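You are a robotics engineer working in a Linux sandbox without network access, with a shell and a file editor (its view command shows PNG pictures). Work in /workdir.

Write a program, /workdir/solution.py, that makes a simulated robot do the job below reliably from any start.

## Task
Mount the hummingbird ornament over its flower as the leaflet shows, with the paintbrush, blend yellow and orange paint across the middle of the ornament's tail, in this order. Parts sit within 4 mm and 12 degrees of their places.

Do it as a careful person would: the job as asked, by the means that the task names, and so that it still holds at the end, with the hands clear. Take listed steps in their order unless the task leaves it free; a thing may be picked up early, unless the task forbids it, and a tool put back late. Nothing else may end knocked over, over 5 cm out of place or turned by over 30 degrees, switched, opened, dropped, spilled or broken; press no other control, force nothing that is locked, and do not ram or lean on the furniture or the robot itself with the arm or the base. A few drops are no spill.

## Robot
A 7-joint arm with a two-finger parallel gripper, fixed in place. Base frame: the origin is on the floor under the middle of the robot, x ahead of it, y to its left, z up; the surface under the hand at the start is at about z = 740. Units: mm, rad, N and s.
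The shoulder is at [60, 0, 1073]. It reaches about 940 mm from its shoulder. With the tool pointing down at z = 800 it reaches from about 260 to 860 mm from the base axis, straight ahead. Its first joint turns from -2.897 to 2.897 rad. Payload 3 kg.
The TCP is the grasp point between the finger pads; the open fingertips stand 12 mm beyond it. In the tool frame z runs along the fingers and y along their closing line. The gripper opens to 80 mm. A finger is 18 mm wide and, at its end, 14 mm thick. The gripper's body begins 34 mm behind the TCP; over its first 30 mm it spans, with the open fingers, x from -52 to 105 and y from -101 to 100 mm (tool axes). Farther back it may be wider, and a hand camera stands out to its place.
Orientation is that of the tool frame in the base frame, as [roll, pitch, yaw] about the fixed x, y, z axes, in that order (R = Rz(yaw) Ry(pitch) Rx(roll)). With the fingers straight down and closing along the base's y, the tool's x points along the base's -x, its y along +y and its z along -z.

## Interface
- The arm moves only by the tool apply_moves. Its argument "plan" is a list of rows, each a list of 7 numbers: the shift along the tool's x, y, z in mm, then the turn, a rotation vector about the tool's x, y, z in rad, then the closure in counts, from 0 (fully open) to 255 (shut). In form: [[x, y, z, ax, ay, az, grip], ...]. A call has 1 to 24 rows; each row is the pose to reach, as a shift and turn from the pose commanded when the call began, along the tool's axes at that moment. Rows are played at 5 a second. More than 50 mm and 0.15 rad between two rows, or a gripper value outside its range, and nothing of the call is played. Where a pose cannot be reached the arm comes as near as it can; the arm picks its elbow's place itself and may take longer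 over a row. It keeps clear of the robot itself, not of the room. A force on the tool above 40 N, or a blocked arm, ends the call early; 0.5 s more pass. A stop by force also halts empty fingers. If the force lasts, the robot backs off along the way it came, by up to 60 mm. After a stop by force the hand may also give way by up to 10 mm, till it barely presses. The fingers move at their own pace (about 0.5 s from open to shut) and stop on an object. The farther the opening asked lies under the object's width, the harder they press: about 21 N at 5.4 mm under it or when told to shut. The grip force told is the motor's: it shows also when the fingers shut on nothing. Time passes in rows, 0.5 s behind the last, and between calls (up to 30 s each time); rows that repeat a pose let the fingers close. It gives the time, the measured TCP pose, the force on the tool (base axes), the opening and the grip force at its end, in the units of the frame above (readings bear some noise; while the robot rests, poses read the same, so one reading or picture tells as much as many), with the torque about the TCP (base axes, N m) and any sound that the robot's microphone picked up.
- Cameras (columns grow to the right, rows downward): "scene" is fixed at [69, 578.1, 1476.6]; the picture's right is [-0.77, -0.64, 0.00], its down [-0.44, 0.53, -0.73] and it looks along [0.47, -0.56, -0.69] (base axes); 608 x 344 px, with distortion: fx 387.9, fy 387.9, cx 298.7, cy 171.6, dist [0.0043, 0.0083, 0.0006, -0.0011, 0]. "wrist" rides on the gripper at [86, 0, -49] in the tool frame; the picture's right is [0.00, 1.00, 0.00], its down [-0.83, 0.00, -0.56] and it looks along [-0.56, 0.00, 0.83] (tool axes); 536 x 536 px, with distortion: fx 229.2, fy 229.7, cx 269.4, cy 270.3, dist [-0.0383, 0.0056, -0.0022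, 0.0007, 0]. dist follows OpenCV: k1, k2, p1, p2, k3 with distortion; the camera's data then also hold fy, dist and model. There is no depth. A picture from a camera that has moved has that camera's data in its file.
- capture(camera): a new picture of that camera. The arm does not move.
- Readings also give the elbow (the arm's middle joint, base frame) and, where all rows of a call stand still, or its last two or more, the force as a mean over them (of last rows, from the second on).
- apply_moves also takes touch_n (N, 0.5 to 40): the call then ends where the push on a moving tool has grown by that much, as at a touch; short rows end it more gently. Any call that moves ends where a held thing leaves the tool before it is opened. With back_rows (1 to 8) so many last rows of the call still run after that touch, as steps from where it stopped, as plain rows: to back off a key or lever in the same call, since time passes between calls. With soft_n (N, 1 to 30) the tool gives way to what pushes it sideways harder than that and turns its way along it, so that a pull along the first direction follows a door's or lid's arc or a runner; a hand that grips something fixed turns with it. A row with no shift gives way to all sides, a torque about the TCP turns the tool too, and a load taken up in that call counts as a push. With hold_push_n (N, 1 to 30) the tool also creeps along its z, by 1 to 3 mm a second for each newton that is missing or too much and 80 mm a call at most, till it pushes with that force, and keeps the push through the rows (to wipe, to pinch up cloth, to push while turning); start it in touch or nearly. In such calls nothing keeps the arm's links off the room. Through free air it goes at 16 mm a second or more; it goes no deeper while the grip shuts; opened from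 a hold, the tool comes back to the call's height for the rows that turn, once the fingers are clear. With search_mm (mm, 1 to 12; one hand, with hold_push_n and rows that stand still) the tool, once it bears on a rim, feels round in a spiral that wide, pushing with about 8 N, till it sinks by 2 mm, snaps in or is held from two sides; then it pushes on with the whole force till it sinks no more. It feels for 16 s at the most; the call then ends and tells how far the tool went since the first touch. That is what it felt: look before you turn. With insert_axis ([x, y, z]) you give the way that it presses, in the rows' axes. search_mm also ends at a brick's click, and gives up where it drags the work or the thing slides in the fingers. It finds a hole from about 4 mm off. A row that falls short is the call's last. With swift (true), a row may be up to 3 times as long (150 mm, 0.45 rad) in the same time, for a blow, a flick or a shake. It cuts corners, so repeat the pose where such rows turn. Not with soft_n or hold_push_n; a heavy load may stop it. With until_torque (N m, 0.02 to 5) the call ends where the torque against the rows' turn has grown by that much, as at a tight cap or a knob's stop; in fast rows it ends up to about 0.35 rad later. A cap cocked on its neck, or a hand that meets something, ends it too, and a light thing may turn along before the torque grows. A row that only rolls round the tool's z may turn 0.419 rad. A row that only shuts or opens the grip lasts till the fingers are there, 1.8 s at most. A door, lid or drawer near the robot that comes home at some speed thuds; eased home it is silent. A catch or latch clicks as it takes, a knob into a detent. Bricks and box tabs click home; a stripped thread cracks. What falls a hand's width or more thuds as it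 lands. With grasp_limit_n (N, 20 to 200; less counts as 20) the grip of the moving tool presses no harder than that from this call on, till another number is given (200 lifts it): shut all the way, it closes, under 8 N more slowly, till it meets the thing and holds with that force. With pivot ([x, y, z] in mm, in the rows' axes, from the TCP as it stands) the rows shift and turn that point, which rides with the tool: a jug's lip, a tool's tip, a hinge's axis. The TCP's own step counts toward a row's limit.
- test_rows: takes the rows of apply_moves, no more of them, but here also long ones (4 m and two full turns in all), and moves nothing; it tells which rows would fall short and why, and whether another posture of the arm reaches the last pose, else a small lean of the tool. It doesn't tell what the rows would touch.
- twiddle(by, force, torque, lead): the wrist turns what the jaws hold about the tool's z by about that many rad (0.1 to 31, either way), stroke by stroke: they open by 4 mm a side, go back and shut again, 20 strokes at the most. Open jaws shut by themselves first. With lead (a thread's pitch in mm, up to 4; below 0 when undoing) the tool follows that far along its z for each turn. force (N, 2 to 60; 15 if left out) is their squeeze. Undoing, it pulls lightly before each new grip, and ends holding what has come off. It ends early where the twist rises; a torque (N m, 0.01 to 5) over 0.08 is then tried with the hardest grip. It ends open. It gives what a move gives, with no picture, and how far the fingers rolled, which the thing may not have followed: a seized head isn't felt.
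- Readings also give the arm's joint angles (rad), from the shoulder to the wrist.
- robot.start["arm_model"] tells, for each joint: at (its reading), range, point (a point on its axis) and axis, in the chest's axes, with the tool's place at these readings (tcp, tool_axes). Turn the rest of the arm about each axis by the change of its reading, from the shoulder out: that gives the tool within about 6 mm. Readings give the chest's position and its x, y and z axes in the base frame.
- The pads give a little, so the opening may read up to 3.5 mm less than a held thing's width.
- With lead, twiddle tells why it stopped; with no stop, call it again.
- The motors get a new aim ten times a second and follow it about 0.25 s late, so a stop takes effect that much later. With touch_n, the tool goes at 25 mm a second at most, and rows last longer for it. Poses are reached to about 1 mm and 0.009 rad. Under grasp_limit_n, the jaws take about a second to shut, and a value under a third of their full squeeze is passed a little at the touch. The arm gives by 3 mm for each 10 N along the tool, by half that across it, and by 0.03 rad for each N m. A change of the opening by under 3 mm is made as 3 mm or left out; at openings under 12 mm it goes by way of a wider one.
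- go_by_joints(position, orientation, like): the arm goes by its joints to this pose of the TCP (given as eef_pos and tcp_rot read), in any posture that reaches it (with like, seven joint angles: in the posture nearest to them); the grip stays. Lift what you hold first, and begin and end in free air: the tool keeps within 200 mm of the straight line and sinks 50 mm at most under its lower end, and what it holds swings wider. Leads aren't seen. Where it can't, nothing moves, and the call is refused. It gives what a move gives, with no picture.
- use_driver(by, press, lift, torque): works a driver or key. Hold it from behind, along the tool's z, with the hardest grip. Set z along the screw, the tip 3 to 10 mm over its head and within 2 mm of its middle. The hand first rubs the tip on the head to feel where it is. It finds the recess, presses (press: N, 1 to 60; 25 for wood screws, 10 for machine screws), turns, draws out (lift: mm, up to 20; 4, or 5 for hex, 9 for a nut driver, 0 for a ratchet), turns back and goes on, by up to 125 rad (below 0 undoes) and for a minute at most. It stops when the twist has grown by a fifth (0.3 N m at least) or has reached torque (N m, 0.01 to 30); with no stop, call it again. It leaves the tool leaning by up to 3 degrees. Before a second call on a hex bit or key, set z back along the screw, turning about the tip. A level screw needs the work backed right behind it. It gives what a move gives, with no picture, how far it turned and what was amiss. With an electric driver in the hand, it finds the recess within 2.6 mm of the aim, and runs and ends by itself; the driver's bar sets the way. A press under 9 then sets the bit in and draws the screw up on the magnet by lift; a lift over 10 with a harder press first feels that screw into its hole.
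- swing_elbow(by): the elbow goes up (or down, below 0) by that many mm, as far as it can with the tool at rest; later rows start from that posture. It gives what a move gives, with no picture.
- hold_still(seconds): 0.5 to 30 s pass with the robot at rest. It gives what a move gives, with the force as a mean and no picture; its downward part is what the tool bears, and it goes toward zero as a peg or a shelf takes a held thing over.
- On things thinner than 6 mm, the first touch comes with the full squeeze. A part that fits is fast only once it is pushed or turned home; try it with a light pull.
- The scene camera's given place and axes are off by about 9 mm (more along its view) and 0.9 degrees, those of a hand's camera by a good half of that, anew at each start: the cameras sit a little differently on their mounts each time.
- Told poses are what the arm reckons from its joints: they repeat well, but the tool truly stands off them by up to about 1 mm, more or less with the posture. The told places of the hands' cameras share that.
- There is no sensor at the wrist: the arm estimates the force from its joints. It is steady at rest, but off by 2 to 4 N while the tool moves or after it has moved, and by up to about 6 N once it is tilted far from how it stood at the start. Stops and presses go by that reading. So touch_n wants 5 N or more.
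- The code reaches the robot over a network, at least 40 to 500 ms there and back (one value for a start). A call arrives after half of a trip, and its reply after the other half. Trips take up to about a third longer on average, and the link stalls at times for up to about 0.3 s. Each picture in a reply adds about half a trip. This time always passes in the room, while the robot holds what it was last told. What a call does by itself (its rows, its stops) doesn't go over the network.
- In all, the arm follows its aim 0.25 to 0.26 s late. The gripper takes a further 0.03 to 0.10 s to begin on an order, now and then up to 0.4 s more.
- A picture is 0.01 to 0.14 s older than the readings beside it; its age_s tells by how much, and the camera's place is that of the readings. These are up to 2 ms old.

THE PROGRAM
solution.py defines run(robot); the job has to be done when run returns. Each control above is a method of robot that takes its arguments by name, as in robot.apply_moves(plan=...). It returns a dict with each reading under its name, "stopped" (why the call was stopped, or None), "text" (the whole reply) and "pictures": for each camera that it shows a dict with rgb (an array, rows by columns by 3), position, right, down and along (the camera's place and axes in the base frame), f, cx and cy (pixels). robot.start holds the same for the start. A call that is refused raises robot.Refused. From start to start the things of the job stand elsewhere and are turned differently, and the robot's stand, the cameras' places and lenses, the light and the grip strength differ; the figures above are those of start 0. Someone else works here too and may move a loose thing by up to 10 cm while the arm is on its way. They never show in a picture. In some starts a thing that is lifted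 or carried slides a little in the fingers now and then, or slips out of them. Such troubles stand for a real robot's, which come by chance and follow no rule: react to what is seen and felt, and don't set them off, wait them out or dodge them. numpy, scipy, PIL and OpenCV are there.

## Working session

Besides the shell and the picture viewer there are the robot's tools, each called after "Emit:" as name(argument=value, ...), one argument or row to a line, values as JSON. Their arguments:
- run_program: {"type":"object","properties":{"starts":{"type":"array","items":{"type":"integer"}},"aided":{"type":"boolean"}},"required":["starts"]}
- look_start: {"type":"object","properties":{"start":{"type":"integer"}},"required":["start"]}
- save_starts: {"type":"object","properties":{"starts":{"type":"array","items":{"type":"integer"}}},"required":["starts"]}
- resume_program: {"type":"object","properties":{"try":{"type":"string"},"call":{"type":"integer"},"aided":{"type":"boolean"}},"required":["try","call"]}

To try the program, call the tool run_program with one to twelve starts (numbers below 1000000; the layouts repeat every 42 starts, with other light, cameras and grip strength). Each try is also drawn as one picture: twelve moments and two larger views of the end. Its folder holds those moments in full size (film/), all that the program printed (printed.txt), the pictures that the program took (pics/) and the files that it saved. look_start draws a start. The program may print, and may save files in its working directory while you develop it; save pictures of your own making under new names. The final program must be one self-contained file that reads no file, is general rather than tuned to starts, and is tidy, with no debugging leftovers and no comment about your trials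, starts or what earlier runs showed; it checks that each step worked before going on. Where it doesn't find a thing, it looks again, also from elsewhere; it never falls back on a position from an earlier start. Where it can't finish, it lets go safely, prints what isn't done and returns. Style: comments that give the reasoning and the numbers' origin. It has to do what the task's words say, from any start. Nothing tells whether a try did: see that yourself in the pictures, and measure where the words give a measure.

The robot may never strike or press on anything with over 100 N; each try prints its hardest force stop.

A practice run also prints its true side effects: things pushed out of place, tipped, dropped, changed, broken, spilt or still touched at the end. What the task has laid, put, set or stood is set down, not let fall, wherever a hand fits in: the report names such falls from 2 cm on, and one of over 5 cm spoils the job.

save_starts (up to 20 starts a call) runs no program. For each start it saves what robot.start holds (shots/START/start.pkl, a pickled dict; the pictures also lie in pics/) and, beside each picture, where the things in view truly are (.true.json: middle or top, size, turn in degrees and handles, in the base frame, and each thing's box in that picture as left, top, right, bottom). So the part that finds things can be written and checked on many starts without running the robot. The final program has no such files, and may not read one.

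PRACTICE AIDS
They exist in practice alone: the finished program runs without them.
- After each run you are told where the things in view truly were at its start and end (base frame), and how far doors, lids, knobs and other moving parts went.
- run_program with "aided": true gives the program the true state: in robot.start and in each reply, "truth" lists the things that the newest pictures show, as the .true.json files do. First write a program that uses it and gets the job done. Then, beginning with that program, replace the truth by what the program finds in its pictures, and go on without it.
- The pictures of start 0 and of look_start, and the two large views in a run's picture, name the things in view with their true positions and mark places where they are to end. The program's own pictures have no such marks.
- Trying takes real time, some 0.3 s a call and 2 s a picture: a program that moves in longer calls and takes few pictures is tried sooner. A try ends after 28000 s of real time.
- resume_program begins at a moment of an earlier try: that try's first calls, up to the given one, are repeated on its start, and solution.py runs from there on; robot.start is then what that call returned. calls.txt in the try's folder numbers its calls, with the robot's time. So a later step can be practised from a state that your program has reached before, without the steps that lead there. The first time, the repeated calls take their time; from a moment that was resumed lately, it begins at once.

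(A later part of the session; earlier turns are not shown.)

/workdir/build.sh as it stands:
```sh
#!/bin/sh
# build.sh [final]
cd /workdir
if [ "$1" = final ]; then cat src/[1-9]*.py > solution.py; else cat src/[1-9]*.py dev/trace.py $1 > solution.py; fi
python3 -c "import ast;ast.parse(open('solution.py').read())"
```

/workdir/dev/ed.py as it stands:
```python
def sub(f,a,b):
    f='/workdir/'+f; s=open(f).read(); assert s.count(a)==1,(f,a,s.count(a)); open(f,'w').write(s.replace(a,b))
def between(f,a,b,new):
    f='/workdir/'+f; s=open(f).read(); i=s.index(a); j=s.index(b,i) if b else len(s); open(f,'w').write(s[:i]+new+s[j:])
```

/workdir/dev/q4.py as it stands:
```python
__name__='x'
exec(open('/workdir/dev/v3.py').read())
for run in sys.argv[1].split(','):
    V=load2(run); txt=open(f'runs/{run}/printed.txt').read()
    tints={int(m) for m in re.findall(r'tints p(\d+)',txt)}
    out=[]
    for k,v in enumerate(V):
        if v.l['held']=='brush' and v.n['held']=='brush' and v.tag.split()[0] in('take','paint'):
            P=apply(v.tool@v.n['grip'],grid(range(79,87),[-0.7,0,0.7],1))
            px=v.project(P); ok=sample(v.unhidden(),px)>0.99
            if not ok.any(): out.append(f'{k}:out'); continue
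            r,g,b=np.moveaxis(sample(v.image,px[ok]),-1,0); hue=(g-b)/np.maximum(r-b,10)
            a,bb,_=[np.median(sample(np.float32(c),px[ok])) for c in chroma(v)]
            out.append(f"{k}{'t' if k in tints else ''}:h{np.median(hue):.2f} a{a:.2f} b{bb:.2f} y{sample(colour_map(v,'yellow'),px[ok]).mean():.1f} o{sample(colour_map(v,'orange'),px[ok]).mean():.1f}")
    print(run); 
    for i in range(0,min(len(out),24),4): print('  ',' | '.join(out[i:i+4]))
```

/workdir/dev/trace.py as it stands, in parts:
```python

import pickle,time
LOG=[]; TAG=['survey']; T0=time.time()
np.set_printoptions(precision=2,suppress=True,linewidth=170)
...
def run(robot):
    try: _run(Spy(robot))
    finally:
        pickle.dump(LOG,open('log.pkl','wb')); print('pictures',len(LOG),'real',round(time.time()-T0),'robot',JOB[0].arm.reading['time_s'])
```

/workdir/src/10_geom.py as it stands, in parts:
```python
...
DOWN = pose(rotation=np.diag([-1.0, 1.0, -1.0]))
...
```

View /workdir/dev/a.png

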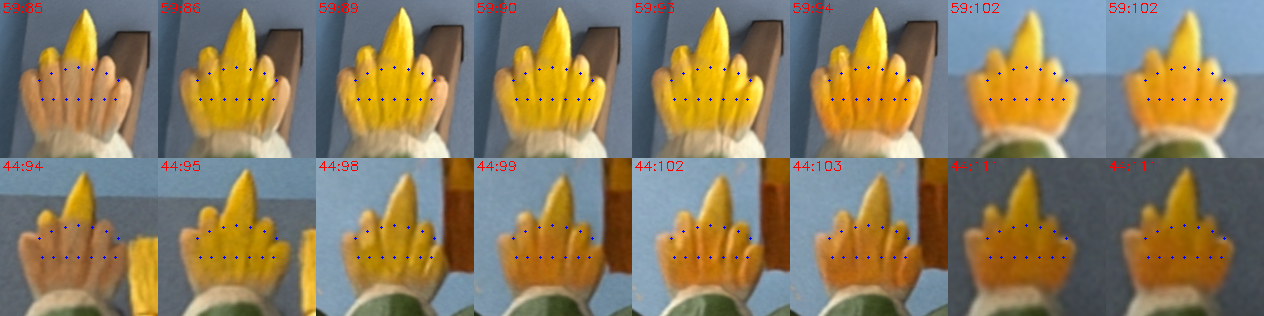

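```bash
cd /workdir && cat > /tmp/e5.py <<'EOF'
exec(open('/workdir/dev/ed.py').read())
f='dev/trace.py'
sub(f,"import pickle,time\n","""import pickle,time,builtins
TF=open('trace.txt','w'); NOTES=[]; NTRY=collections.Counter()
def print(*a):
    s=' '.join(map(str,a)); TF.write(s+'\\n'); TF.flush()
    if s.startswith(('Could not','Not done','CRASH','DEV','The ornament','pictures','    WATCH','  PUT DOWN')): NOTES.append(s[:110] if not s.startswith('  PUT') else s[2:].split('[')[0])
    if s.startswith('    try'): NTRY[TAG[0][7:]]+=1
    if s.startswith('  COAT'): NTRY[s.split()[1]]+=1
""")
sub(f,"JOB[0].arm.reading['time_s'])","JOB[0].arm.reading['time_s']); builtins.print(' | '.join(NOTES)[-900:],dict(NTRY))")
EOF
python3 /tmp/e5.py && sed -i "s#printed.txt#trace.txt#g" dev/q3.py dev/q4.py && ./build.sh
```

```text
(no output)
```

Emit:
run_program(
  starts=[73,66,75,78,95,82,56,74],
  aided=true,
)

```text
start 73: the program ran to its end; ended at 822 s after 312 calls; force stops 0; side effects: none; picture: runs/027_start73/film.png
truly, at the start (base frame, mm): slate plinth middle [598.0, 162.0, 750.0], turned 14.0 degrees; oak post middle [760.0, 217.0, 789.0], turned -89.0 degrees; flower stem middle [761.0, 167.0, 778.0], turned -89.0 degrees; clay leaf middle [546.0, -17.0, 746.0], turned 167.0 degrees; clay leaf middle [783.0, 51.0, 746.0], turned 44.0 degrees; clay flower middle [854.0, 367.0, 755.0], turned -28.0 degrees; hummingbird ornament middle [753.0, 350.0, 773.0], turned 1.0 degrees; paintbrush middle [568.0, -146.0, 745.0], turned -116.0 degrees
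truly, at the end (base frame, mm): slate plinth middle [598.0, 162.0, 750.0], turned 14.0 degrees; oak post middle [563.0, 159.0, 789.0], turned -76.0 degrees; clay leaf middle [636.0, 140.0, 778.0], turned -76.0 degrees; clay leaf middle [651.0, 166.0, 766.0], turned 14.0 degrees; clay flower middle [631.0, 159.0, 815.0], turned -166.0 degrees; hummingbird ornament middle [570.0, 163.0, 849.0], turned 14.0 degrees; paintbrush middle [568.0, -146.0, 745.0], turned -116.0 degrees; drying block middle [761.0, 200.0, 749.0], turned -86.0 degrees
PUT DOWN flower #136  | PUT DOWN bird #186  | PUT DOWN brush #292  | The ornament is mounted and its tail painted. | pictures 111 real 1074 robot 821.5 {'post': 3, 'stem': 1, 'lower leaf': 1, 'upper leaf': 1, 'flower': 2, 'bird': 1, 'yellow': 1, 'orange': 2}

start 66: the program ran to its end; ended at 358 s after 98 calls; force stops 0; side effects: none; picture: runs/027_start66/film.png
truly, at the start (base frame, mm): slate plinth middle [409.0, 685.0, 750.0], turned 90.0 degrees; oak post middle [236.0, 735.0, 789.0], turned 11.0 degrees; flower stem middle [286.0, 744.0, 778.0], turned 11.0 degrees; clay leaf middle [151.0, 558.0, 746.0], turned -89.0 degrees; clay leaf middle [276.0, 519.0, 746.0], turned -11.0 degrees; clay flower middle [367.0, 513.0, 755.0], turned -161.0 degrees; hummingbird ornament middle [126.0, 760.0, 763.0], turned -160.0 degrees; paintbrush middle [607.0, 523.0, 751.0], turned 107.0 degrees; paint dish middle [612.0, 559.0, 745.0], turned 123.0 degrees
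truly, at the end (base frame, mm): slate plinth middle [388.0, 700.0, 750.0], turned 117.0 degrees; oak post middle [400.0, 666.0, 789.0], turned 117.0 degrees; flower stem middle [-17.0, 470.0, 744.0], turned 63.0 degrees; clay leaf middle [151.0, 558.0, 746.0], turned -89.0 degrees; clay leaf middle [276.0, 519.0, 746.0], turned -11.0 degrees; clay flower middle [367.0, 513.0, 755.0], turned -161.0 degrees; hummingbird ornament middle [125.0, 760.0, 763.0], turned -162.0 degrees; paintbrush middle [607.0, 523.0, 751.0], turned 107.0 degrees; drying block middle [204.0, 730.0, 749.0], turned 11.0 degrees; leaflet middle [487.0, 958.0, 873.0], turned 5.0 degrees; paint dish middle [612.0, 559.0, 745.0], turned 123.0 degrees
Could not mount the stem: the stem does not go down into its seat. | Could not mount the stem: the plinth was not where it had been. | Could not mount the stem: no way to move the stem. | Could not mount the stem: no way to move the stem. | Could not mount the stem: no way to move the stem. | Could not mount the stem: no way to move the stem. | Could not mount the stem: no way to move the stem. | Could not mount the stem: no way to move the stem. | Could not mount the stem: no way to move the stem. | Could not mount the stem: no way to move the stem. | Not done: mount the stem; mount the lower leaf; mount the upper leaf; mount the flower; mount the bird; paint  | pictures 32 real 648 robot 357.5 {'post': 1, 'stem': 2}

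start 75: the program ran to its end; ended at 314 s after 185 calls; force stops 7, the hardest at 49 N; side effects: none; picture: runs/027_start75/film.png
truly, at the start (base frame, mm): slate plinth middle [702.0, 52.0, 750.0], turned -22.0 degrees; oak post middle [723.0, 220.0, 789.0], turned -104.0 degrees; flower stem middle [711.0, 171.0, 778.0], turned -104.0 degrees; clay leaf middle [507.0, 267.0, 746.0], turned 48.0 degrees; clay leaf middle [522.0, 31.0, 746.0], turned 172.0 degrees; clay flower middle [687.0, 414.0, 755.0], turned 123.0 degrees; hummingbird ornament middle [810.0, 409.0, 758.0], turned -110.0 degrees; paintbrush middle [624.0, -69.0, 745.0], turned 161.0 degrees; paint dish middle [575.0, -146.0, 745.0], turned -32.0 degrees; brush rest middle [670.0, -280.0, 750.0], turned 0.0 degrees
truly, at the end (base frame, mm): slate plinth middle [702.0, 52.0, 750.0], turned -22.0 degrees; oak post middle [671.0, 70.0, 789.0], turned -112.0 degrees; flower stem middle [533.0, 154.0, 744.0], turned -22.0 degrees; clay leaf middle [507.0, 267.0, 746.0], turned 48.0 degrees; clay leaf middle [522.0, 31.0, 746.0], turned 172.0 degrees; clay flower middle [687.0, 414.0, 755.0], turned 123.0 degrees; hummingbird ornament middle [810.0, 409.0, 758.0], turned -110.0 degrees; paintbrush middle [624.0, -69.0, 745.0], turned 161.0 degrees; drying block middle [729.0, 244.0, 749.0], turned -104.0 degrees; paint dish middle [575.0, -146.0, 745.0], turned -32.0 degrees; leaflet middle [962.0, 129.0, 873.0], turned -86.0 degrees; brush rest middle [670.0, -280.0, 750.0], turned 0.0 degrees
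Could not mount the stem: the stem could not be lined up. | Could not mount the stem: the stem could not be lined up. | Could not mount the stem: the stem could not be lined up. | Could not mount the stem: the stem could not be lined up. | Could not mount the stem: the stem could not be lined up. | Could not mount the stem: no way to move the stem. | Could not mount the stem: no way to move the stem. | Could not mount the stem: the arm was stopped on its way. | Could not mount the stem: the arm was stopped on its way. | Could not mount the stem: the stem could not be lined up. | Not done: mount the stem; mount the lower leaf; mount the upper leaf; mount the flower; mount the bird; paint  | pictures 73 real 629 robot 313.4 {'post': 4}

start 78: the program ran to its end; ended at 831 s after 363 calls; force stops 0; side effects: none; picture: runs/027_start78/film.png
truly, at the start (base frame, mm): slate plinth middle [449.0, 166.0, 750.0], turned 98.0 degrees; oak post middle [595.0, 134.0, 789.0], turned -85.0 degrees; flower stem middle [600.0, 84.0, 778.0], turned -85.0 degrees; clay leaf middle [432.0, 348.0, 746.0], turned 65.0 degrees; clay leaf middle [446.0, 21.0, 746.0], turned -170.0 degrees; clay flower middle [592.0, 321.0, 755.0], turned 70.0 degrees; hummingbird ornament middle [736.0, 369.0, 758.0], turned -83.0 degrees; paintbrush middle [459.0, -121.0, 745.0], turned 79.0 degrees; paint dish middle [528.0, -150.0, 745.0], turned 34.0 degrees; brush rest middle [570.0, -280.0, 750.0], turned 0.0 degrees
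truly, at the end (base frame, mm): slate plinth middle [449.0, 166.0, 750.0], turned 98.0 degrees; oak post middle [449.0, 131.0, 789.0], turned -81.0 degrees; clay leaf middle [475.0, 201.0, 778.0], turned 8.0 degrees; clay leaf middle [450.0, 218.0, 766.0], turned 99.0 degrees; clay flower middle [455.0, 199.0, 815.0], turned 8.0 degrees; hummingbird ornament middle [446.0, 138.0, 849.0], turned 98.0 degrees; paintbrush middle [451.0, -120.0, 745.0], turned 78.0 degrees; drying block middle [593.0, 158.0, 749.0], turned -85.0 degrees; paint dish middle [531.0, -146.0, 745.0], turned 33.0 degrees
PUT DOWN lower leaf #91  | Could not mount the upper leaf: the upper leaf did not come up. | PUT DOWN brush #225  | Could not paint the tail yellow: the arm was stopped on its way. | Could not paint the tail yellow: the arm was stopped on its way. | PUT DOWN brush #341  | The ornament is mounted and its tail painted. | pictures 133 real 1078 robot 830.4 {'post': 3, 'stem': 1, 'lower leaf': 1, 'upper leaf': 1, 'flower': 1, 'bird': 1, 'yellow': 1, 'orange': 1}

start 95: the program ran to its end; ended at 1389 s after 663 calls; force stops 0; side effects: none; picture: runs/027_start95/film.png
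truly, at the start (base frame, mm): slate plinth middle [366.0, 609.0, 750.0], turned -109.0 degrees; oak post middle [205.0, 690.0, 789.0], turned 0.0 degrees; flower stem middle [255.0, 690.0, 778.0], turned 0.0 degrees; clay leaf middle [157.0, 508.0, 746.0], turned -163.0 degrees; clay leaf middle [35.0, 820.0, 746.0], turned -68.0 degrees; clay flower middle [491.0, 467.0, 755.0], turned -93.0 degrees; hummingbird ornament middle [41.0, 569.0, 758.0], turned 69.0 degrees; paintbrush middle [547.0, 618.0, 753.0], turned -2.0 degrees
truly, at the end (base frame, mm): slate plinth middle [365.0, 608.0, 750.0], turned -109.0 degrees; oak post middle [381.0, 638.0, 789.0], turned 161.0 degrees; clay leaf middle [340.0, 562.0, 766.0], turned -109.0 degrees; clay leaf middle [326.0, 589.0, 778.0], turned 161.0 degrees; clay flower middle [344.0, 583.0, 815.0], turned -109.0 degrees; hummingbird ornament middle [379.0, 627.0, 849.0], turned -111.0 degrees; paintbrush middle [116.0, 448.0, 745.0], turned 0.0 degrees; drying block middle [180.0, 690.0, 749.0], turned 0.0 degrees; paint dish middle [531.0, 650.0, 744.0], turned 108.0 degrees; leaflet middle [395.0, 880.0, 873.0], turned -11.0 degrees
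 not paint the tail yellow: the brush cannot get there as it is held. |     WATCH moved brush 6 | PUT DOWN brush #471  | Could not paint the tail orange: the arm was stopped on its way. | Could not paint the tail orange: the bird could not be measured. | Could not paint the tail orange: the bird could not be measured. | Could not paint the tail orange: the bird could not be measured. | Could not paint the tail orange: the bird could not be measured. | Could not paint the tail orange: the bird could not be measured. | Could not paint the tail orange: the bird could not be measured. | Could not paint the tail orange: the bird could not be measured. | Could not paint the tail orange: the bird could not be measured. | Could not paint the tail orange: the bird could not be measured. | Not done: paint the tail orange; put the brush back; check the ornament | pictures 242 real 1873 robot 1389.3 {'post': 30, 'stem': 1, 'lower leaf': 1, 'upper leaf': 1, 'flower': 1, 'bird': 1, 'yellow': 5}

start 82: the program ran to its end; ended at 680 s after 296 calls; force stops 0; side effects: none; picture: runs/027_start82/film.png
truly, at the start (base frame, mm): slate plinth middle [690.0, 72.0, 750.0], turned 18.0 degrees; oak post middle [774.0, 260.0, 789.0], turned -88.0 degrees; flower stem middle [776.0, 210.0, 778.0], turned -88.0 degrees; clay leaf middle [490.0, 247.0, 746.0], turned -135.0 degrees; clay leaf middle [688.0, 185.0, 746.0], turned 35.0 degrees; clay flower middle [538.0, 108.0, 755.0], turned 33.0 degrees; hummingbird ornament middle [545.0, 455.0, 758.0], turned 145.0 degrees; paintbrush middle [862.0, -146.0, 745.0], turned 169.0 degrees; paint dish middle [673.0, -91.0, 745.0], turned -12.0 degrees
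truly, at the end (base frame, mm): slate plinth middle [690.0, 72.0, 750.0], turned 18.0 degrees; oak post middle [655.0, 66.0, 789.0], turned -72.0 degrees; clay leaf middle [729.0, 53.0, 778.0], turned -72.0 degrees; clay leaf middle [742.0, 80.0, 766.0], turned 19.0 degrees; clay flower middle [723.0, 71.0, 815.0], turned -72.0 degrees; hummingbird ornament middle [662.0, 70.0, 849.0], turned 18.0 degrees; paintbrush middle [861.0, -146.0, 745.0], turned 170.0 degrees; paint dish middle [664.0, -86.0, 745.0], turned -12.0 degrees; leaflet middle [945.0, 150.0, 873.0], turned -85.0 degrees; drying block middle [774.0, 285.0, 749.0], turned -88.0 degrees; brush rest middle [670.0, -230.0, 750.0], turned 0.0 degrees
    WATCH moved lower leaf 58 | Could not mount the lower leaf: the lower leaf is not where it was. |     WATCH moved lower leaf 14 | PUT DOWN brush #192  | PUT DOWN brush #277  | The ornament is mounted and its tail painted. | pictures 100 real 942 robot 679.9 {'post': 1, 'stem': 1, 'lower leaf': 1, 'upper leaf': 1, 'flower': 1, 'bird': 1, 'yellow': 1, 'orange': 2}

start 56: the program ran to its end; ended at 787 s after 315 calls; force stops 0; side effects: none; picture: runs/027_start56/film.png
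truly, at the start (base frame, mm): slate plinth middle [497.0, 265.0, 750.0], turned 150.0 degrees; oak post middle [681.0, 391.0, 789.0], turned -98.0 degrees; flower stem middle [673.0, 342.0, 778.0], turned -98.0 degrees; clay leaf middle [672.0, 612.0, 746.0], turned 0.0 degrees; clay leaf middle [401.0, 137.0, 746.0], turned -121.0 degrees; clay flower middle [685.0, 208.0, 755.0], turned 106.0 degrees; hummingbird ornament middle [554.0, 481.0, 758.0], turned 11.0 degrees; paintbrush middle [695.0, 43.0, 753.0], turned 75.0 degrees
truly, at the end (base frame, mm): slate plinth middle [497.0, 265.0, 750.0], turned 150.0 degrees; oak post middle [524.0, 244.0, 789.0], turned 60.0 degrees; clay leaf middle [485.0, 307.0, 778.0], turned 60.0 degrees; clay leaf middle [456.0, 299.0, 766.0], turned 150.0 degrees; clay flower middle [475.0, 291.0, 815.0], turned 60.0 degrees; hummingbird ornament middle [517.0, 246.0, 849.0], turned 150.0 degrees; paintbrush middle [695.0, 43.0, 753.0], turned 75.0 degrees; paint dish middle [654.0, 46.0, 745.0], turned -9.0 degrees; drying block middle [684.0, 416.0, 749.0], turned -98.0 degrees
PUT DOWN upper leaf #132  | PUT DOWN brush #290  | The ornament is mounted and its tail painted. | pictures 113 real 1050 robot 786.0 {'post': 3, 'stem': 3, 'lower leaf': 1, 'upper leaf': 1, 'flower': 1, 'bird': 1, 'yellow': 2, 'orange': 2}

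start 74: the program ran to its end; ended at 784 s after 311 calls; force stops 0; side effects: none; picture: runs/027_start74/film.png
truly, at the start (base frame, mm): slate plinth middle [704.0, 135.0, 750.0], turned 102.0 degrees; oak post middle [744.0, 334.0, 789.0], turned -92.0 degrees; flower stem middle [742.0, 284.0, 778.0], turned -92.0 degrees; clay leaf middle [693.0, 557.0, 746.0], turned 51.0 degrees; clay leaf middle [664.0, 302.0, 746.0], turned -73.0 degrees; clay flower middle [472.0, 107.0, 755.0], turned 127.0 degrees; hummingbird ornament middle [395.0, 345.0, 758.0], turned 103.0 degrees; paintbrush middle [633.0, -73.0, 752.0], turned 10.0 degrees; brush rest middle [670.0, -180.0, 750.0], turned 0.0 degrees; paint dish middle [709.0, -64.0, 745.0], turned 2.0 degrees
truly, at the end (base frame, mm): slate plinth middle [704.0, 135.0, 750.0], turned 102.0 degrees; oak post middle [707.0, 100.0, 789.0], turned 14.0 degrees; clay leaf middle [727.0, 172.0, 778.0], turned 12.0 degrees; clay leaf middle [702.0, 188.0, 766.0], turned 102.0 degrees; clay flower middle [709.0, 168.0, 815.0], turned 12.0 degrees; hummingbird ornament middle [703.0, 107.0, 849.0], turned 104.0 degrees; paintbrush middle [635.0, -75.0, 753.0], turned 11.0 degrees; leaflet middle [933.0, 93.0, 873.0], turned -101.0 degrees; paint dish middle [706.0, -63.0, 745.0], turned 2.0 degrees; drying block middle [745.0, 359.0, 749.0], turned -92.0 degrees; brush rest middle [670.0, -180.0, 750.0], turned 0.0 degrees
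PUT DOWN bird #182  | PUT DOWN brush #288  | The ornament is mounted and its tail painted. | pictures 110 real 1025 robot 783.3 {'post': 6, 'stem': 1, 'lower leaf': 1, 'upper leaf': 1, 'flower': 1, 'bird': 1, 'yellow': 1, 'orange': 2}
```

```bash
cd /workdir && cut -c1-190 runs/027_start66/trace.txt | head -70
```

```text
  overview p 0
bearings 11 cam [-0.39, 1.05, 6.03] [0.2, 0.5, -0.4] missing []
found post p12 [236.0, 735.0, 789.0] tilt 0 truth d[0.1, -0.3, 0.0] yaw11.0 tilt0 z[744.0, 834.0]
  take post #27 at [0.0, 0.0, 68.0] z [0.0, 0.0, -1.0] y [0.0, 1.0, 0.0]
    #34 1 {'grasp_limit_n': 25.0} -> z811.9 gap14.0 F[0.9, -0.5, 2.2] 
  insert post #35 [(0.0, 0)]
    grip p15 q0.99 [0.1, 0.3] -0.3 truth d[-1.0, -0.3, -0.1] yaw90.0 tilt0 z[803.0, 893.0] 
    grip p16 q0.99 [-0.0, -0.0] 0.0 truth d[-0.3, -0.1, 0.3] yaw90.0 tilt0 z[776.0, 866.0] 
    grip p17 q1.00 [-0.0, 0.0] 0.0 truth d[-0.6, -0.5, -0.5] yaw91.0 tilt0 z[772.0, 862.0] 
    try #42 [0.0, 0.0] IN
    home at 0.2 F6.2
    sight post p18 0.98 [-0.75, -0.33, -0.21] [-0.7, 1.3, 0.5] truth d[-0.6, -0.0, -0.6] yaw91.0 tilt0 z[744.0, 834.0]
found stem p20 [285.0, 744.0, 778.0] tilt 0 truth d[-0.8, -0.0, 0.0] yaw11.0 tilt0 z[744.0, 812.0]
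  take stem #50 at [0.0, 0.0, 46.0] z [0.17, 0.0, -0.98] y [0.0, 1.0, 0.0]
    #56 1 {'grasp_limit_n': 25.0} -> z790.4 gap7.9 F[1.8, -0.4, 3.3] 
  insert stem #57 [(np.float64(0.2), 0)]
    grip p23 q0.99 [-0.1, 0.2] -0.5 truth d[-0.4, 0.4, -0.3] yaw91.0 tilt0 z[805.0, 873.0] 
    grip p24 q1.00 [0.0, -0.1] 0.0 truth d[-0.3, 0.1, -0.2] yaw91.0 tilt0 z[777.0, 845.0] 
    grip p25 q1.00 [-0.0, 0.1] -0.2 truth d[-0.3, 0.0, -0.4] yaw90.0 tilt0 z[772.0, 840.0] 
    try #65 [0.0, 0.0] rim -1.4
    grip p26 q0.97 [5.4, -1.6] -7.0 truth d[-0.9, -4.1, 0.4] yaw91.0 tilt0 z[763.0, 831.0] felt
    grip p27 q1.00 [-0.1, 0.1] -0.0 truth d[-1.0, -3.9, 0.7] yaw91.0 tilt0 z[772.0, 840.0] 
    grip p28 q1.00 [-0.1, 0.0] 0.1 truth d[-1.1, -3.6, 1.2] yaw90.0 tilt7 z[770.0, 839.0] 
    try #71 [0.0, 0.0] IN
Could not mount the stem: the stem does not go down into its seat.
  insert stem #75 [(np.float64(12.6), 0)]
    grip p29 q0.84 [-1.3, -2.7] -12.0 truth d[-0.4, 3.4, 4.0] yaw-89.0 tilt9 z[803.0, 871.0] 
    PLINTH False [0.0, 0.0, 0.0] [0.0, 0.0, -0.0]
found plinth p30 [388.0, 699.0, 750.0] tilt 0 truth d[-0.2, -0.7, -0.4] yaw117.0 tilt0 z[740.0, 760.0]
Could not mount the stem: the plinth was not where it had been.
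Could not mount the stem: no way to move the stem.
Could not mount the stem: no way to move the stem.
Could not mount the stem: no way to move the stem.
Could not mount the stem: no way to move the stem.
Could not mount the stem: no way to move the stem.
Could not mount the stem: no way to move the stem.
Could not mount the stem: no way to move the stem.
Could not mount the stem: no way to move the stem.
    #94 19 {'touch_n': 6} -> z787.6 gap7.9 F[1.5, -1.4, 1.6] stopped in row 5: the force on the tool changed by as much as was aske
Not done: mount the stem; mount the lower leaf; mount the upper leaf; mount the flower; mount the bird; paint the tail yellow; paint the tail orange; check the ornament
pictures 32 real 648 robot 357.5
```

```bash
cd /workdir && cut -c1-190 runs/027_start75/trace.txt | awk '/found stem/{f=1} f' | head -75
```

```text
found stem p27 [711.0, 172.0, 778.0] tilt 0 truth d[0.5, 1.3, 0.0] yaw-104.0 tilt0 z[744.0, 812.0]
  take stem #65 at [0.0, 0.0, 46.0] z [0.17, 0.0, -0.98] y [0.0, -1.0, 0.0]
    #71 1 {'grasp_limit_n': 25.0} -> z789.9 gap8.1 F[1.5, -0.2, 0.1] 
  insert stem #72 [(0.0, 0)]
    grip p30 q0.58 [-0.1, 2.4] 11.2 truth d[-2.9, 2.5, 17.0] yaw159.0 tilt0 z[786.0, 854.0] 
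    grip p31 q0.66 [0.1, 0.2] 0.4 truth d[-6.3, 3.1, 16.3] yaw158.0 tilt11 z[760.0, 828.0] 
    grip p32 q0.67 [0.1, 0.3] 0.2 truth d[-5.8, 3.4, 15.9] yaw159.0 tilt11 z[760.0, 828.0] 
    grip p33 q0.72 [0.2, 0.5] 0.5 truth d[-5.4, 3.2, 15.0] yaw159.0 tilt10 z[760.0, 828.0] 
    grip p34 q0.62 [0.1, 0.2] 0.5 truth d[-5.8, 3.2, 14.8] yaw158.0 tilt10 z[760.0, 828.0] 
    grip p35 q0.73 [-0.0, 0.2] 0.1 truth d[-5.6, 3.3, 14.7] yaw158.0 tilt10 z[760.0, 828.0] 
Could not mount the stem: the stem could not be lined up.
  insert stem #86 [(0.0, 0)]
    grip p36 q0.64 [-1.4, -4.3] 3.6 truth d[6.6, -1.8, 17.9] yaw-21.0 tilt11 z[792.0, 860.0] 
    grip p37 q0.62 [-0.2, 1.5] -0.2 truth d[7.7, -1.2, 15.2] yaw-21.0 tilt15 z[760.0, 828.0] 
    grip p38 q0.64 [-0.0, 0.8] -0.7 truth d[7.7, -1.3, 14.6] yaw-21.0 tilt15 z[760.0, 828.0] 
    grip p39 q0.64 [-1.0, -1.6] 1.8 truth d[6.8, -1.6, 16.3] yaw-22.0 tilt14 z[760.0, 828.0] 
    grip p40 q0.68 [-0.2, 2.6] -4.0 truth d[6.8, -1.3, 14.3] yaw-22.0 tilt17 z[760.0, 827.0] 
    grip p41 q0.57 [-1.0, -6.5] 5.3 truth d[7.4, -1.6, 19.8] yaw-22.0 tilt16 z[760.0, 827.0] 
Could not mount the stem: the stem could not be lined up.
  insert stem #102 [(0.0, 0)]
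    grip p42 q0.57 [0.2, 0.3] 0.3 truth d[8.1, -1.5, 18.2] yaw-22.0 tilt19 z[767.0, 834.0] 
    grip p43 q0.54 [0.2, 0.3] 0.4 truth d[8.7, -1.8, 18.6] yaw-22.0 tilt19 z[760.0, 827.0] 
    grip p44 q0.57 [0.3, 0.3] 0.4 truth d[8.1, -2.1, 18.1] yaw-22.0 tilt19 z[760.0, 827.0] 
    grip p45 q0.57 [0.1, -0.0] 0.2 truth d[8.5, -2.5, 18.2] yaw-22.0 tilt19 z[760.0, 827.0] 
    grip p46 q0.54 [-0.1, -0.0] -0.1 truth d[8.6, -2.3, 18.0] yaw-22.0 tilt20 z[760.0, 826.0] 
    grip p47 q0.54 [-0.0, 0.0] -0.1 truth d[8.7, -2.0, 17.8] yaw-22.0 tilt20 z[760.0, 826.0] 
    #115 2 {} -> z819.5 gap7.6 F[-1.7, -1.6, 7.3] stopped in row 2: the force on the tool passed its limit at 42 N (the 
Could not mount the stem: the stem could not be lined up.
  insert stem #116 [(0.0, 0)]
    grip p48 q0.60 [-0.3, -0.7] -0.4 truth d[8.3, -1.7, 18.0] yaw-22.0 tilt20 z[787.0, 854.0] 
    grip p49 q0.51 [0.0, 0.0] 0.0 truth d[8.4, -2.0, 18.3] yaw-21.0 tilt21 z[760.0, 826.0] 
    grip p50 q0.54 [0.1, -0.0] 0.2 truth d[9.2, -2.7, 18.6] yaw-22.0 tilt21 z[760.0, 826.0] 
    grip p51 q0.52 [-0.2, -0.1] -0.4 truth d[9.7, -2.9, 18.3] yaw-22.0 tilt22 z[760.0, 826.0] 
    grip p52 q0.51 [-0.3, -0.2] -0.5 truth d[9.1, -2.1, 18.5] yaw-22.0 tilt22 z[760.0, 826.0] 
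    grip p53 q0.53 [-0.4, -0.3] -0.6 truth d[9.1, -2.0, 18.7] yaw-22.0 tilt22 z[760.0, 826.0] 
    #129 2 {} -> z818.9 gap7.6 F[0.8, -0.8, 4.4] stopped in row 2: the force on the tool passed its limit at 45 N (the 
Could not mount the stem: the stem could not be lined up.
  insert stem #130 [(0.0, 0)]
    grip p54 q0.58 [-0.3, 0.7] -4.7 truth d[9.2, -1.9, 18.7] yaw-22.0 tilt24 z[786.0, 852.0] 
    grip p55 q0.59 [-0.0, 0.1] -0.1 truth d[7.8, -1.7, 19.2] yaw-21.0 tilt19 z[760.0, 827.0] 
    grip p56 q0.58 [-0.0, 0.1] -0.2 truth d[8.0, -2.0, 18.7] yaw-22.0 tilt20 z[760.0, 826.0] 
    grip p57 q0.56 [-0.3, -0.4] -0.4 truth d[8.4, -1.6, 19.2] yaw-22.0 tilt21 z[760.0, 826.0] 
    grip p58 q0.58 [-0.4, -0.9] -0.4 truth d[8.4, -1.6, 19.6] yaw-22.0 tilt21 z[760.0, 826.0] 
    #141 2 {} -> z819.2 gap7.6 F[1.4, 0.6, 6.2] stopped in row 2: the force on the tool passed its limit at 42 N (the 
    grip p59 q0.62 [1.8, -0.3] -6.6 truth d[9.9, -2.2, 20.0] yaw-22.0 tilt23 z[760.0, 825.0] 
Could not mount the stem: the stem could not be lined up.
  insert stem #144 [(np.float64(0.2), 0)]
Could not mount the stem: no way to move the stem.
  insert stem #147 [(np.float64(0.2), 0)]
    grip p61 q0.48 [-0.4, 0.7] -4.8 truth d[7.7, -1.4, 20.4] yaw-22.0 tilt19 z[784.0, 851.0] 
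    grip p62 q0.53 [-0.1, -0.4] 0.2 truth d[7.2, -1.6, 20.9] yaw-22.0 tilt16 z[760.0, 827.0] 
Could not mount the stem: no way to move the stem.
  insert stem #154 [(np.float64(0.1), 0)]
    grip p64 q0.48 [-1.2, -2.3] -1.1 truth d[-4.8, 3.9, 23.2] yaw158.0 tilt19 z[784.0, 851.0] 
    #159 3 {} -> z821.4 gap7.6 F[0.4, 0.1, 1.7] stopped in row 3: the force on the tool passed its limit at 42 N (the 
Could not mount the stem: the arm was stopped on its way.
  insert stem #160 [(np.float64(0.2), 0)]
    grip p65 q0.51 [-0.0, 0.0] -0.0 truth d[-5.4, 3.9, 22.7] yaw159.0 tilt18 z[782.0, 849.0] 
    #163 3 {} -> z821.7 gap7.6 F[1.2, -0.6, 2.0] stopped in row 3: the force on the tool passed its limit at 45 N (the 
Could not mount the stem: the arm was stopped on its way.
  insert stem #164 [(np.float64(0.2), 0)]
    grip p66 q0.53 [-0.2, -0.1] -0.3 truth d[-4.4, 3.4, 23.4] yaw158.0 tilt18 z[781.0, 849.0] 
    grip p67 q0.53 [-0.3, -0.4] 2.0 truth d[-4.3, 3.2, 23.9] yaw158.0 tilt18 z[760.0, 827.0] 
    grip p68 q0.50 [0.3, 0.0] 0.9 truth d[-4.5, 3.4, 23.9] yaw158.0 tilt19 z[760.0, 827.0] 
    #171 3 {} -> z821.1 gap7.6 F[-1.6, -0.6, 5.2] stopped in row 3: the force on the tool passed its limit at 49 N (the 
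    grip p69 q0.57 [0.2, 0.4] 0.1 truth d[-4.7, 4.3, 23.2] yaw158.0 tilt19 z[760.0, 827.0] 
    grip p70 q0.57 [0.0, -0.3] 0.5 truth d[-5.5, 3.9, 23.4] yaw158.0 tilt19 z[760.0, 827.0] 
    #175 3 {} -> z820.7 gap7.6 F[-4.0, -0.7, 7.9] stopped in row 3: the force on the tool passed its limit at 45 N (the 
    grip p71 q0.54 [0.1, -0.1] 0.5 truth d[-5.2, 4.4, 23.1] yaw158.0 tilt20 z[760.0, 826.0] 
Could not mount the stem: the stem could not be lined up.
Not done: mount the stem; mount the lower leaf; mount the upper leaf; mount the flower; mount the bird; paint the tail yellow; paint the tail orange; check the ornament
pictures 73 real 629 robot 313.4
```

```bash
cd /workdir && python3 dev/v3.py 027_start75 30,31,36 130 1.4 3 330 && cp dev/a.png dev/b.png && python3 dev/v3.py 027_start66 25,26,28 130 1.4 3 330 && python3 -c "
import cv2,numpy as np
cv2.imwrite('dev/a.png',np.vstack([cv2.imread('dev/b.png'),cv2.imread('dev/a.png')]))"; grep -h -B0 "try #" runs/02[2357]*/{trace,printed}.txt 2>/dev/null | grep rim | awk '{print $NF}' | sort -n | uniq -c | tr '\n' ';'; echo; grep -h "felt" runs/02[2357]*/{trace,printed}.txt 2>/dev/null | cut -c1-100
```

```text
      1 -6.2;      1 -5.9;      1 -5.8;      1 -5.7;      1 -5.6;      1 -5.2;      1 -5.0;      1 -4.5;      1 -4.1;      2 -3.9;      2 -3.8;      1 -3.4;      1 -3.2;      1 -3.1;      2 -3.0;      4 -2.9;      1 -2.8;      3 -2.7;      3 -2.6;      1 -2.5;      3 -2.4;      1 -2.3;      1 -2.2;      1 -2.0;      7 -1.9;      3 -1.8;      4 -1.7;      2 -1.6;      4 -1.5;      3 -1.4;      1 -1.3;      1 -1.1;      4 -1.0;      1 -0.9;      2 -0.8;      3 -0.7;      2 -0.6;      1 -0.4;      1 -0.1;      1 0.0;      1 0.1;      1 0.3;      1 0.4;      1 1.4;      1 1.5;      1 1.6;      1 1.7;      3 1.8;      1 2.0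;      3 2.1;      3 2.2;      1 3.1;      1 3.2;      1 3.7;
    grip p21 q0.82 [6.3, -2.7] -4.8 truth d[2.4, -1.5, -0.2] yaw60.0 tilt2 z[765.0, 855.0] felt
    grip p33 q0.97 [3.3, -1.5] -3.1 truth d[1.1, -0.0, -0.1] yaw-120.0 tilt1 z[764.0, 832.0] felt
    grip p26 q0.97 [5.4, -1.6] -7.0 truth d[-0.9, -4.1, 0.4] yaw91.0 tilt0 z[763.0, 831.0] felt
    grip p20 q0.98 [-0.3, -1.2] 0.1 truth d[1.1, 0.8, 0.4] yaw-76.0 tilt1 z[763.0, 853.0] felt
    grip p60 q0.86 [2.5, -1.9] 4.6 truth d[-0.4, -0.7, 3.3] yaw149.0 tilt2 z[813.0, 845.0] felt
    grip p21 q0.88 [0.1, 3.5] -2.8 truth d[0.2, 0.1, 0.7] yaw12.0 tilt5 z[762.0, 853.0] felt
    grip p20 q0.86 [2.6, -1.4] -1.5 truth d[0.5, 0.3, 1.4] yaw-112.0 tilt0 z[763.0, 853.0] felt
    grip p18 q0.96 [-0.6, -1.8] 1.4 truth d[0.4, -0.3, -0.0] yaw-82.0 tilt2 z[765.0, 855.0] felt
    grip p19 q0.76 [8.7, -2.9] -5.8 truth d[-3.0, 2.8, -0.4] yaw161.0 tilt2 z[766.0, 856.0] felt
    grip p44 q0.74 [5.4, -2.0] -3.7 truth d[-2.6, 2.7, -0.2] yaw158.0 tilt4 z[765.0, 856.0] felt
    grip p58 q0.87 [2.7, -1.8] 8.8 truth d[-2.1, -1.1, 2.8] yaw143.0 tilt6 z[812.0, 848.0] felt
    grip p32 q0.97 [1.6, -0.2] -0.8 truth d[0.8, -0.3, 0.4] yaw-6.0 tilt1 z[762.0, 853.0] felt
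    grip p20 q0.99 [-0.5, -1.7] 1.6 truth d[-0.4, -0.4, 0.6] yaw-101.0 tilt2 z[764.0, 855.0] felt
    grip p40 q0.92 [0.3, -0.5] 0.4 truth d[-0.3, -0.5, 0.3] yaw-101.0 tilt1 z[763.0, 832.0] felt
    grip p84 q0.88 [3.3, -2.4] -0.4 truth d[-2.5, -0.9, 3.4] yaw35.0 tilt3 z[813.0, 846.0] felt
    grip p99 q0.90 [0.2, -0.0] -0.2 truth d[1.1, -0.9, 0.3] yaw-10.0 tilt2 z[836.0, 906.0] felt
    grip p21 q0.97 [0.0, 0.0] -0.0 truth d[-0.6, 0.3, 0.7] yaw-95.0 tilt1 z[762.0, 852.0] felt
    grip p42 q0.94 [0.2, -0.2] 0.1 truth d[-1.6, 0.4, -0.3] yaw-5.0 tilt0 z[814.0, 827.0] felt
    grip p62 q0.79 [-2.8, 5.6] 9.4 truth d[2.0, -0.4, -0.4] yaw40.0 tilt5 z[813.0, 847.0] felt
    grip p66 q0.78 [-4.3, 4.5] -9.1 truth d[0.9, 3.6, -0.3] yaw-6.0 tilt5 z[812.0, 847.0] felt
    grip p54 q0.83 [2.9, -3.0] 8.4 truth d[0.9, 1.3, 2.7] yaw161.0 tilt6 z[813.0, 849.0] felt
    grip p30 q0.95 [0.9, -1.0] 4.1 truth d[2.1, 0.1, 0.4] yaw-70.0 tilt1 z[763.0, 832.0] felt
```

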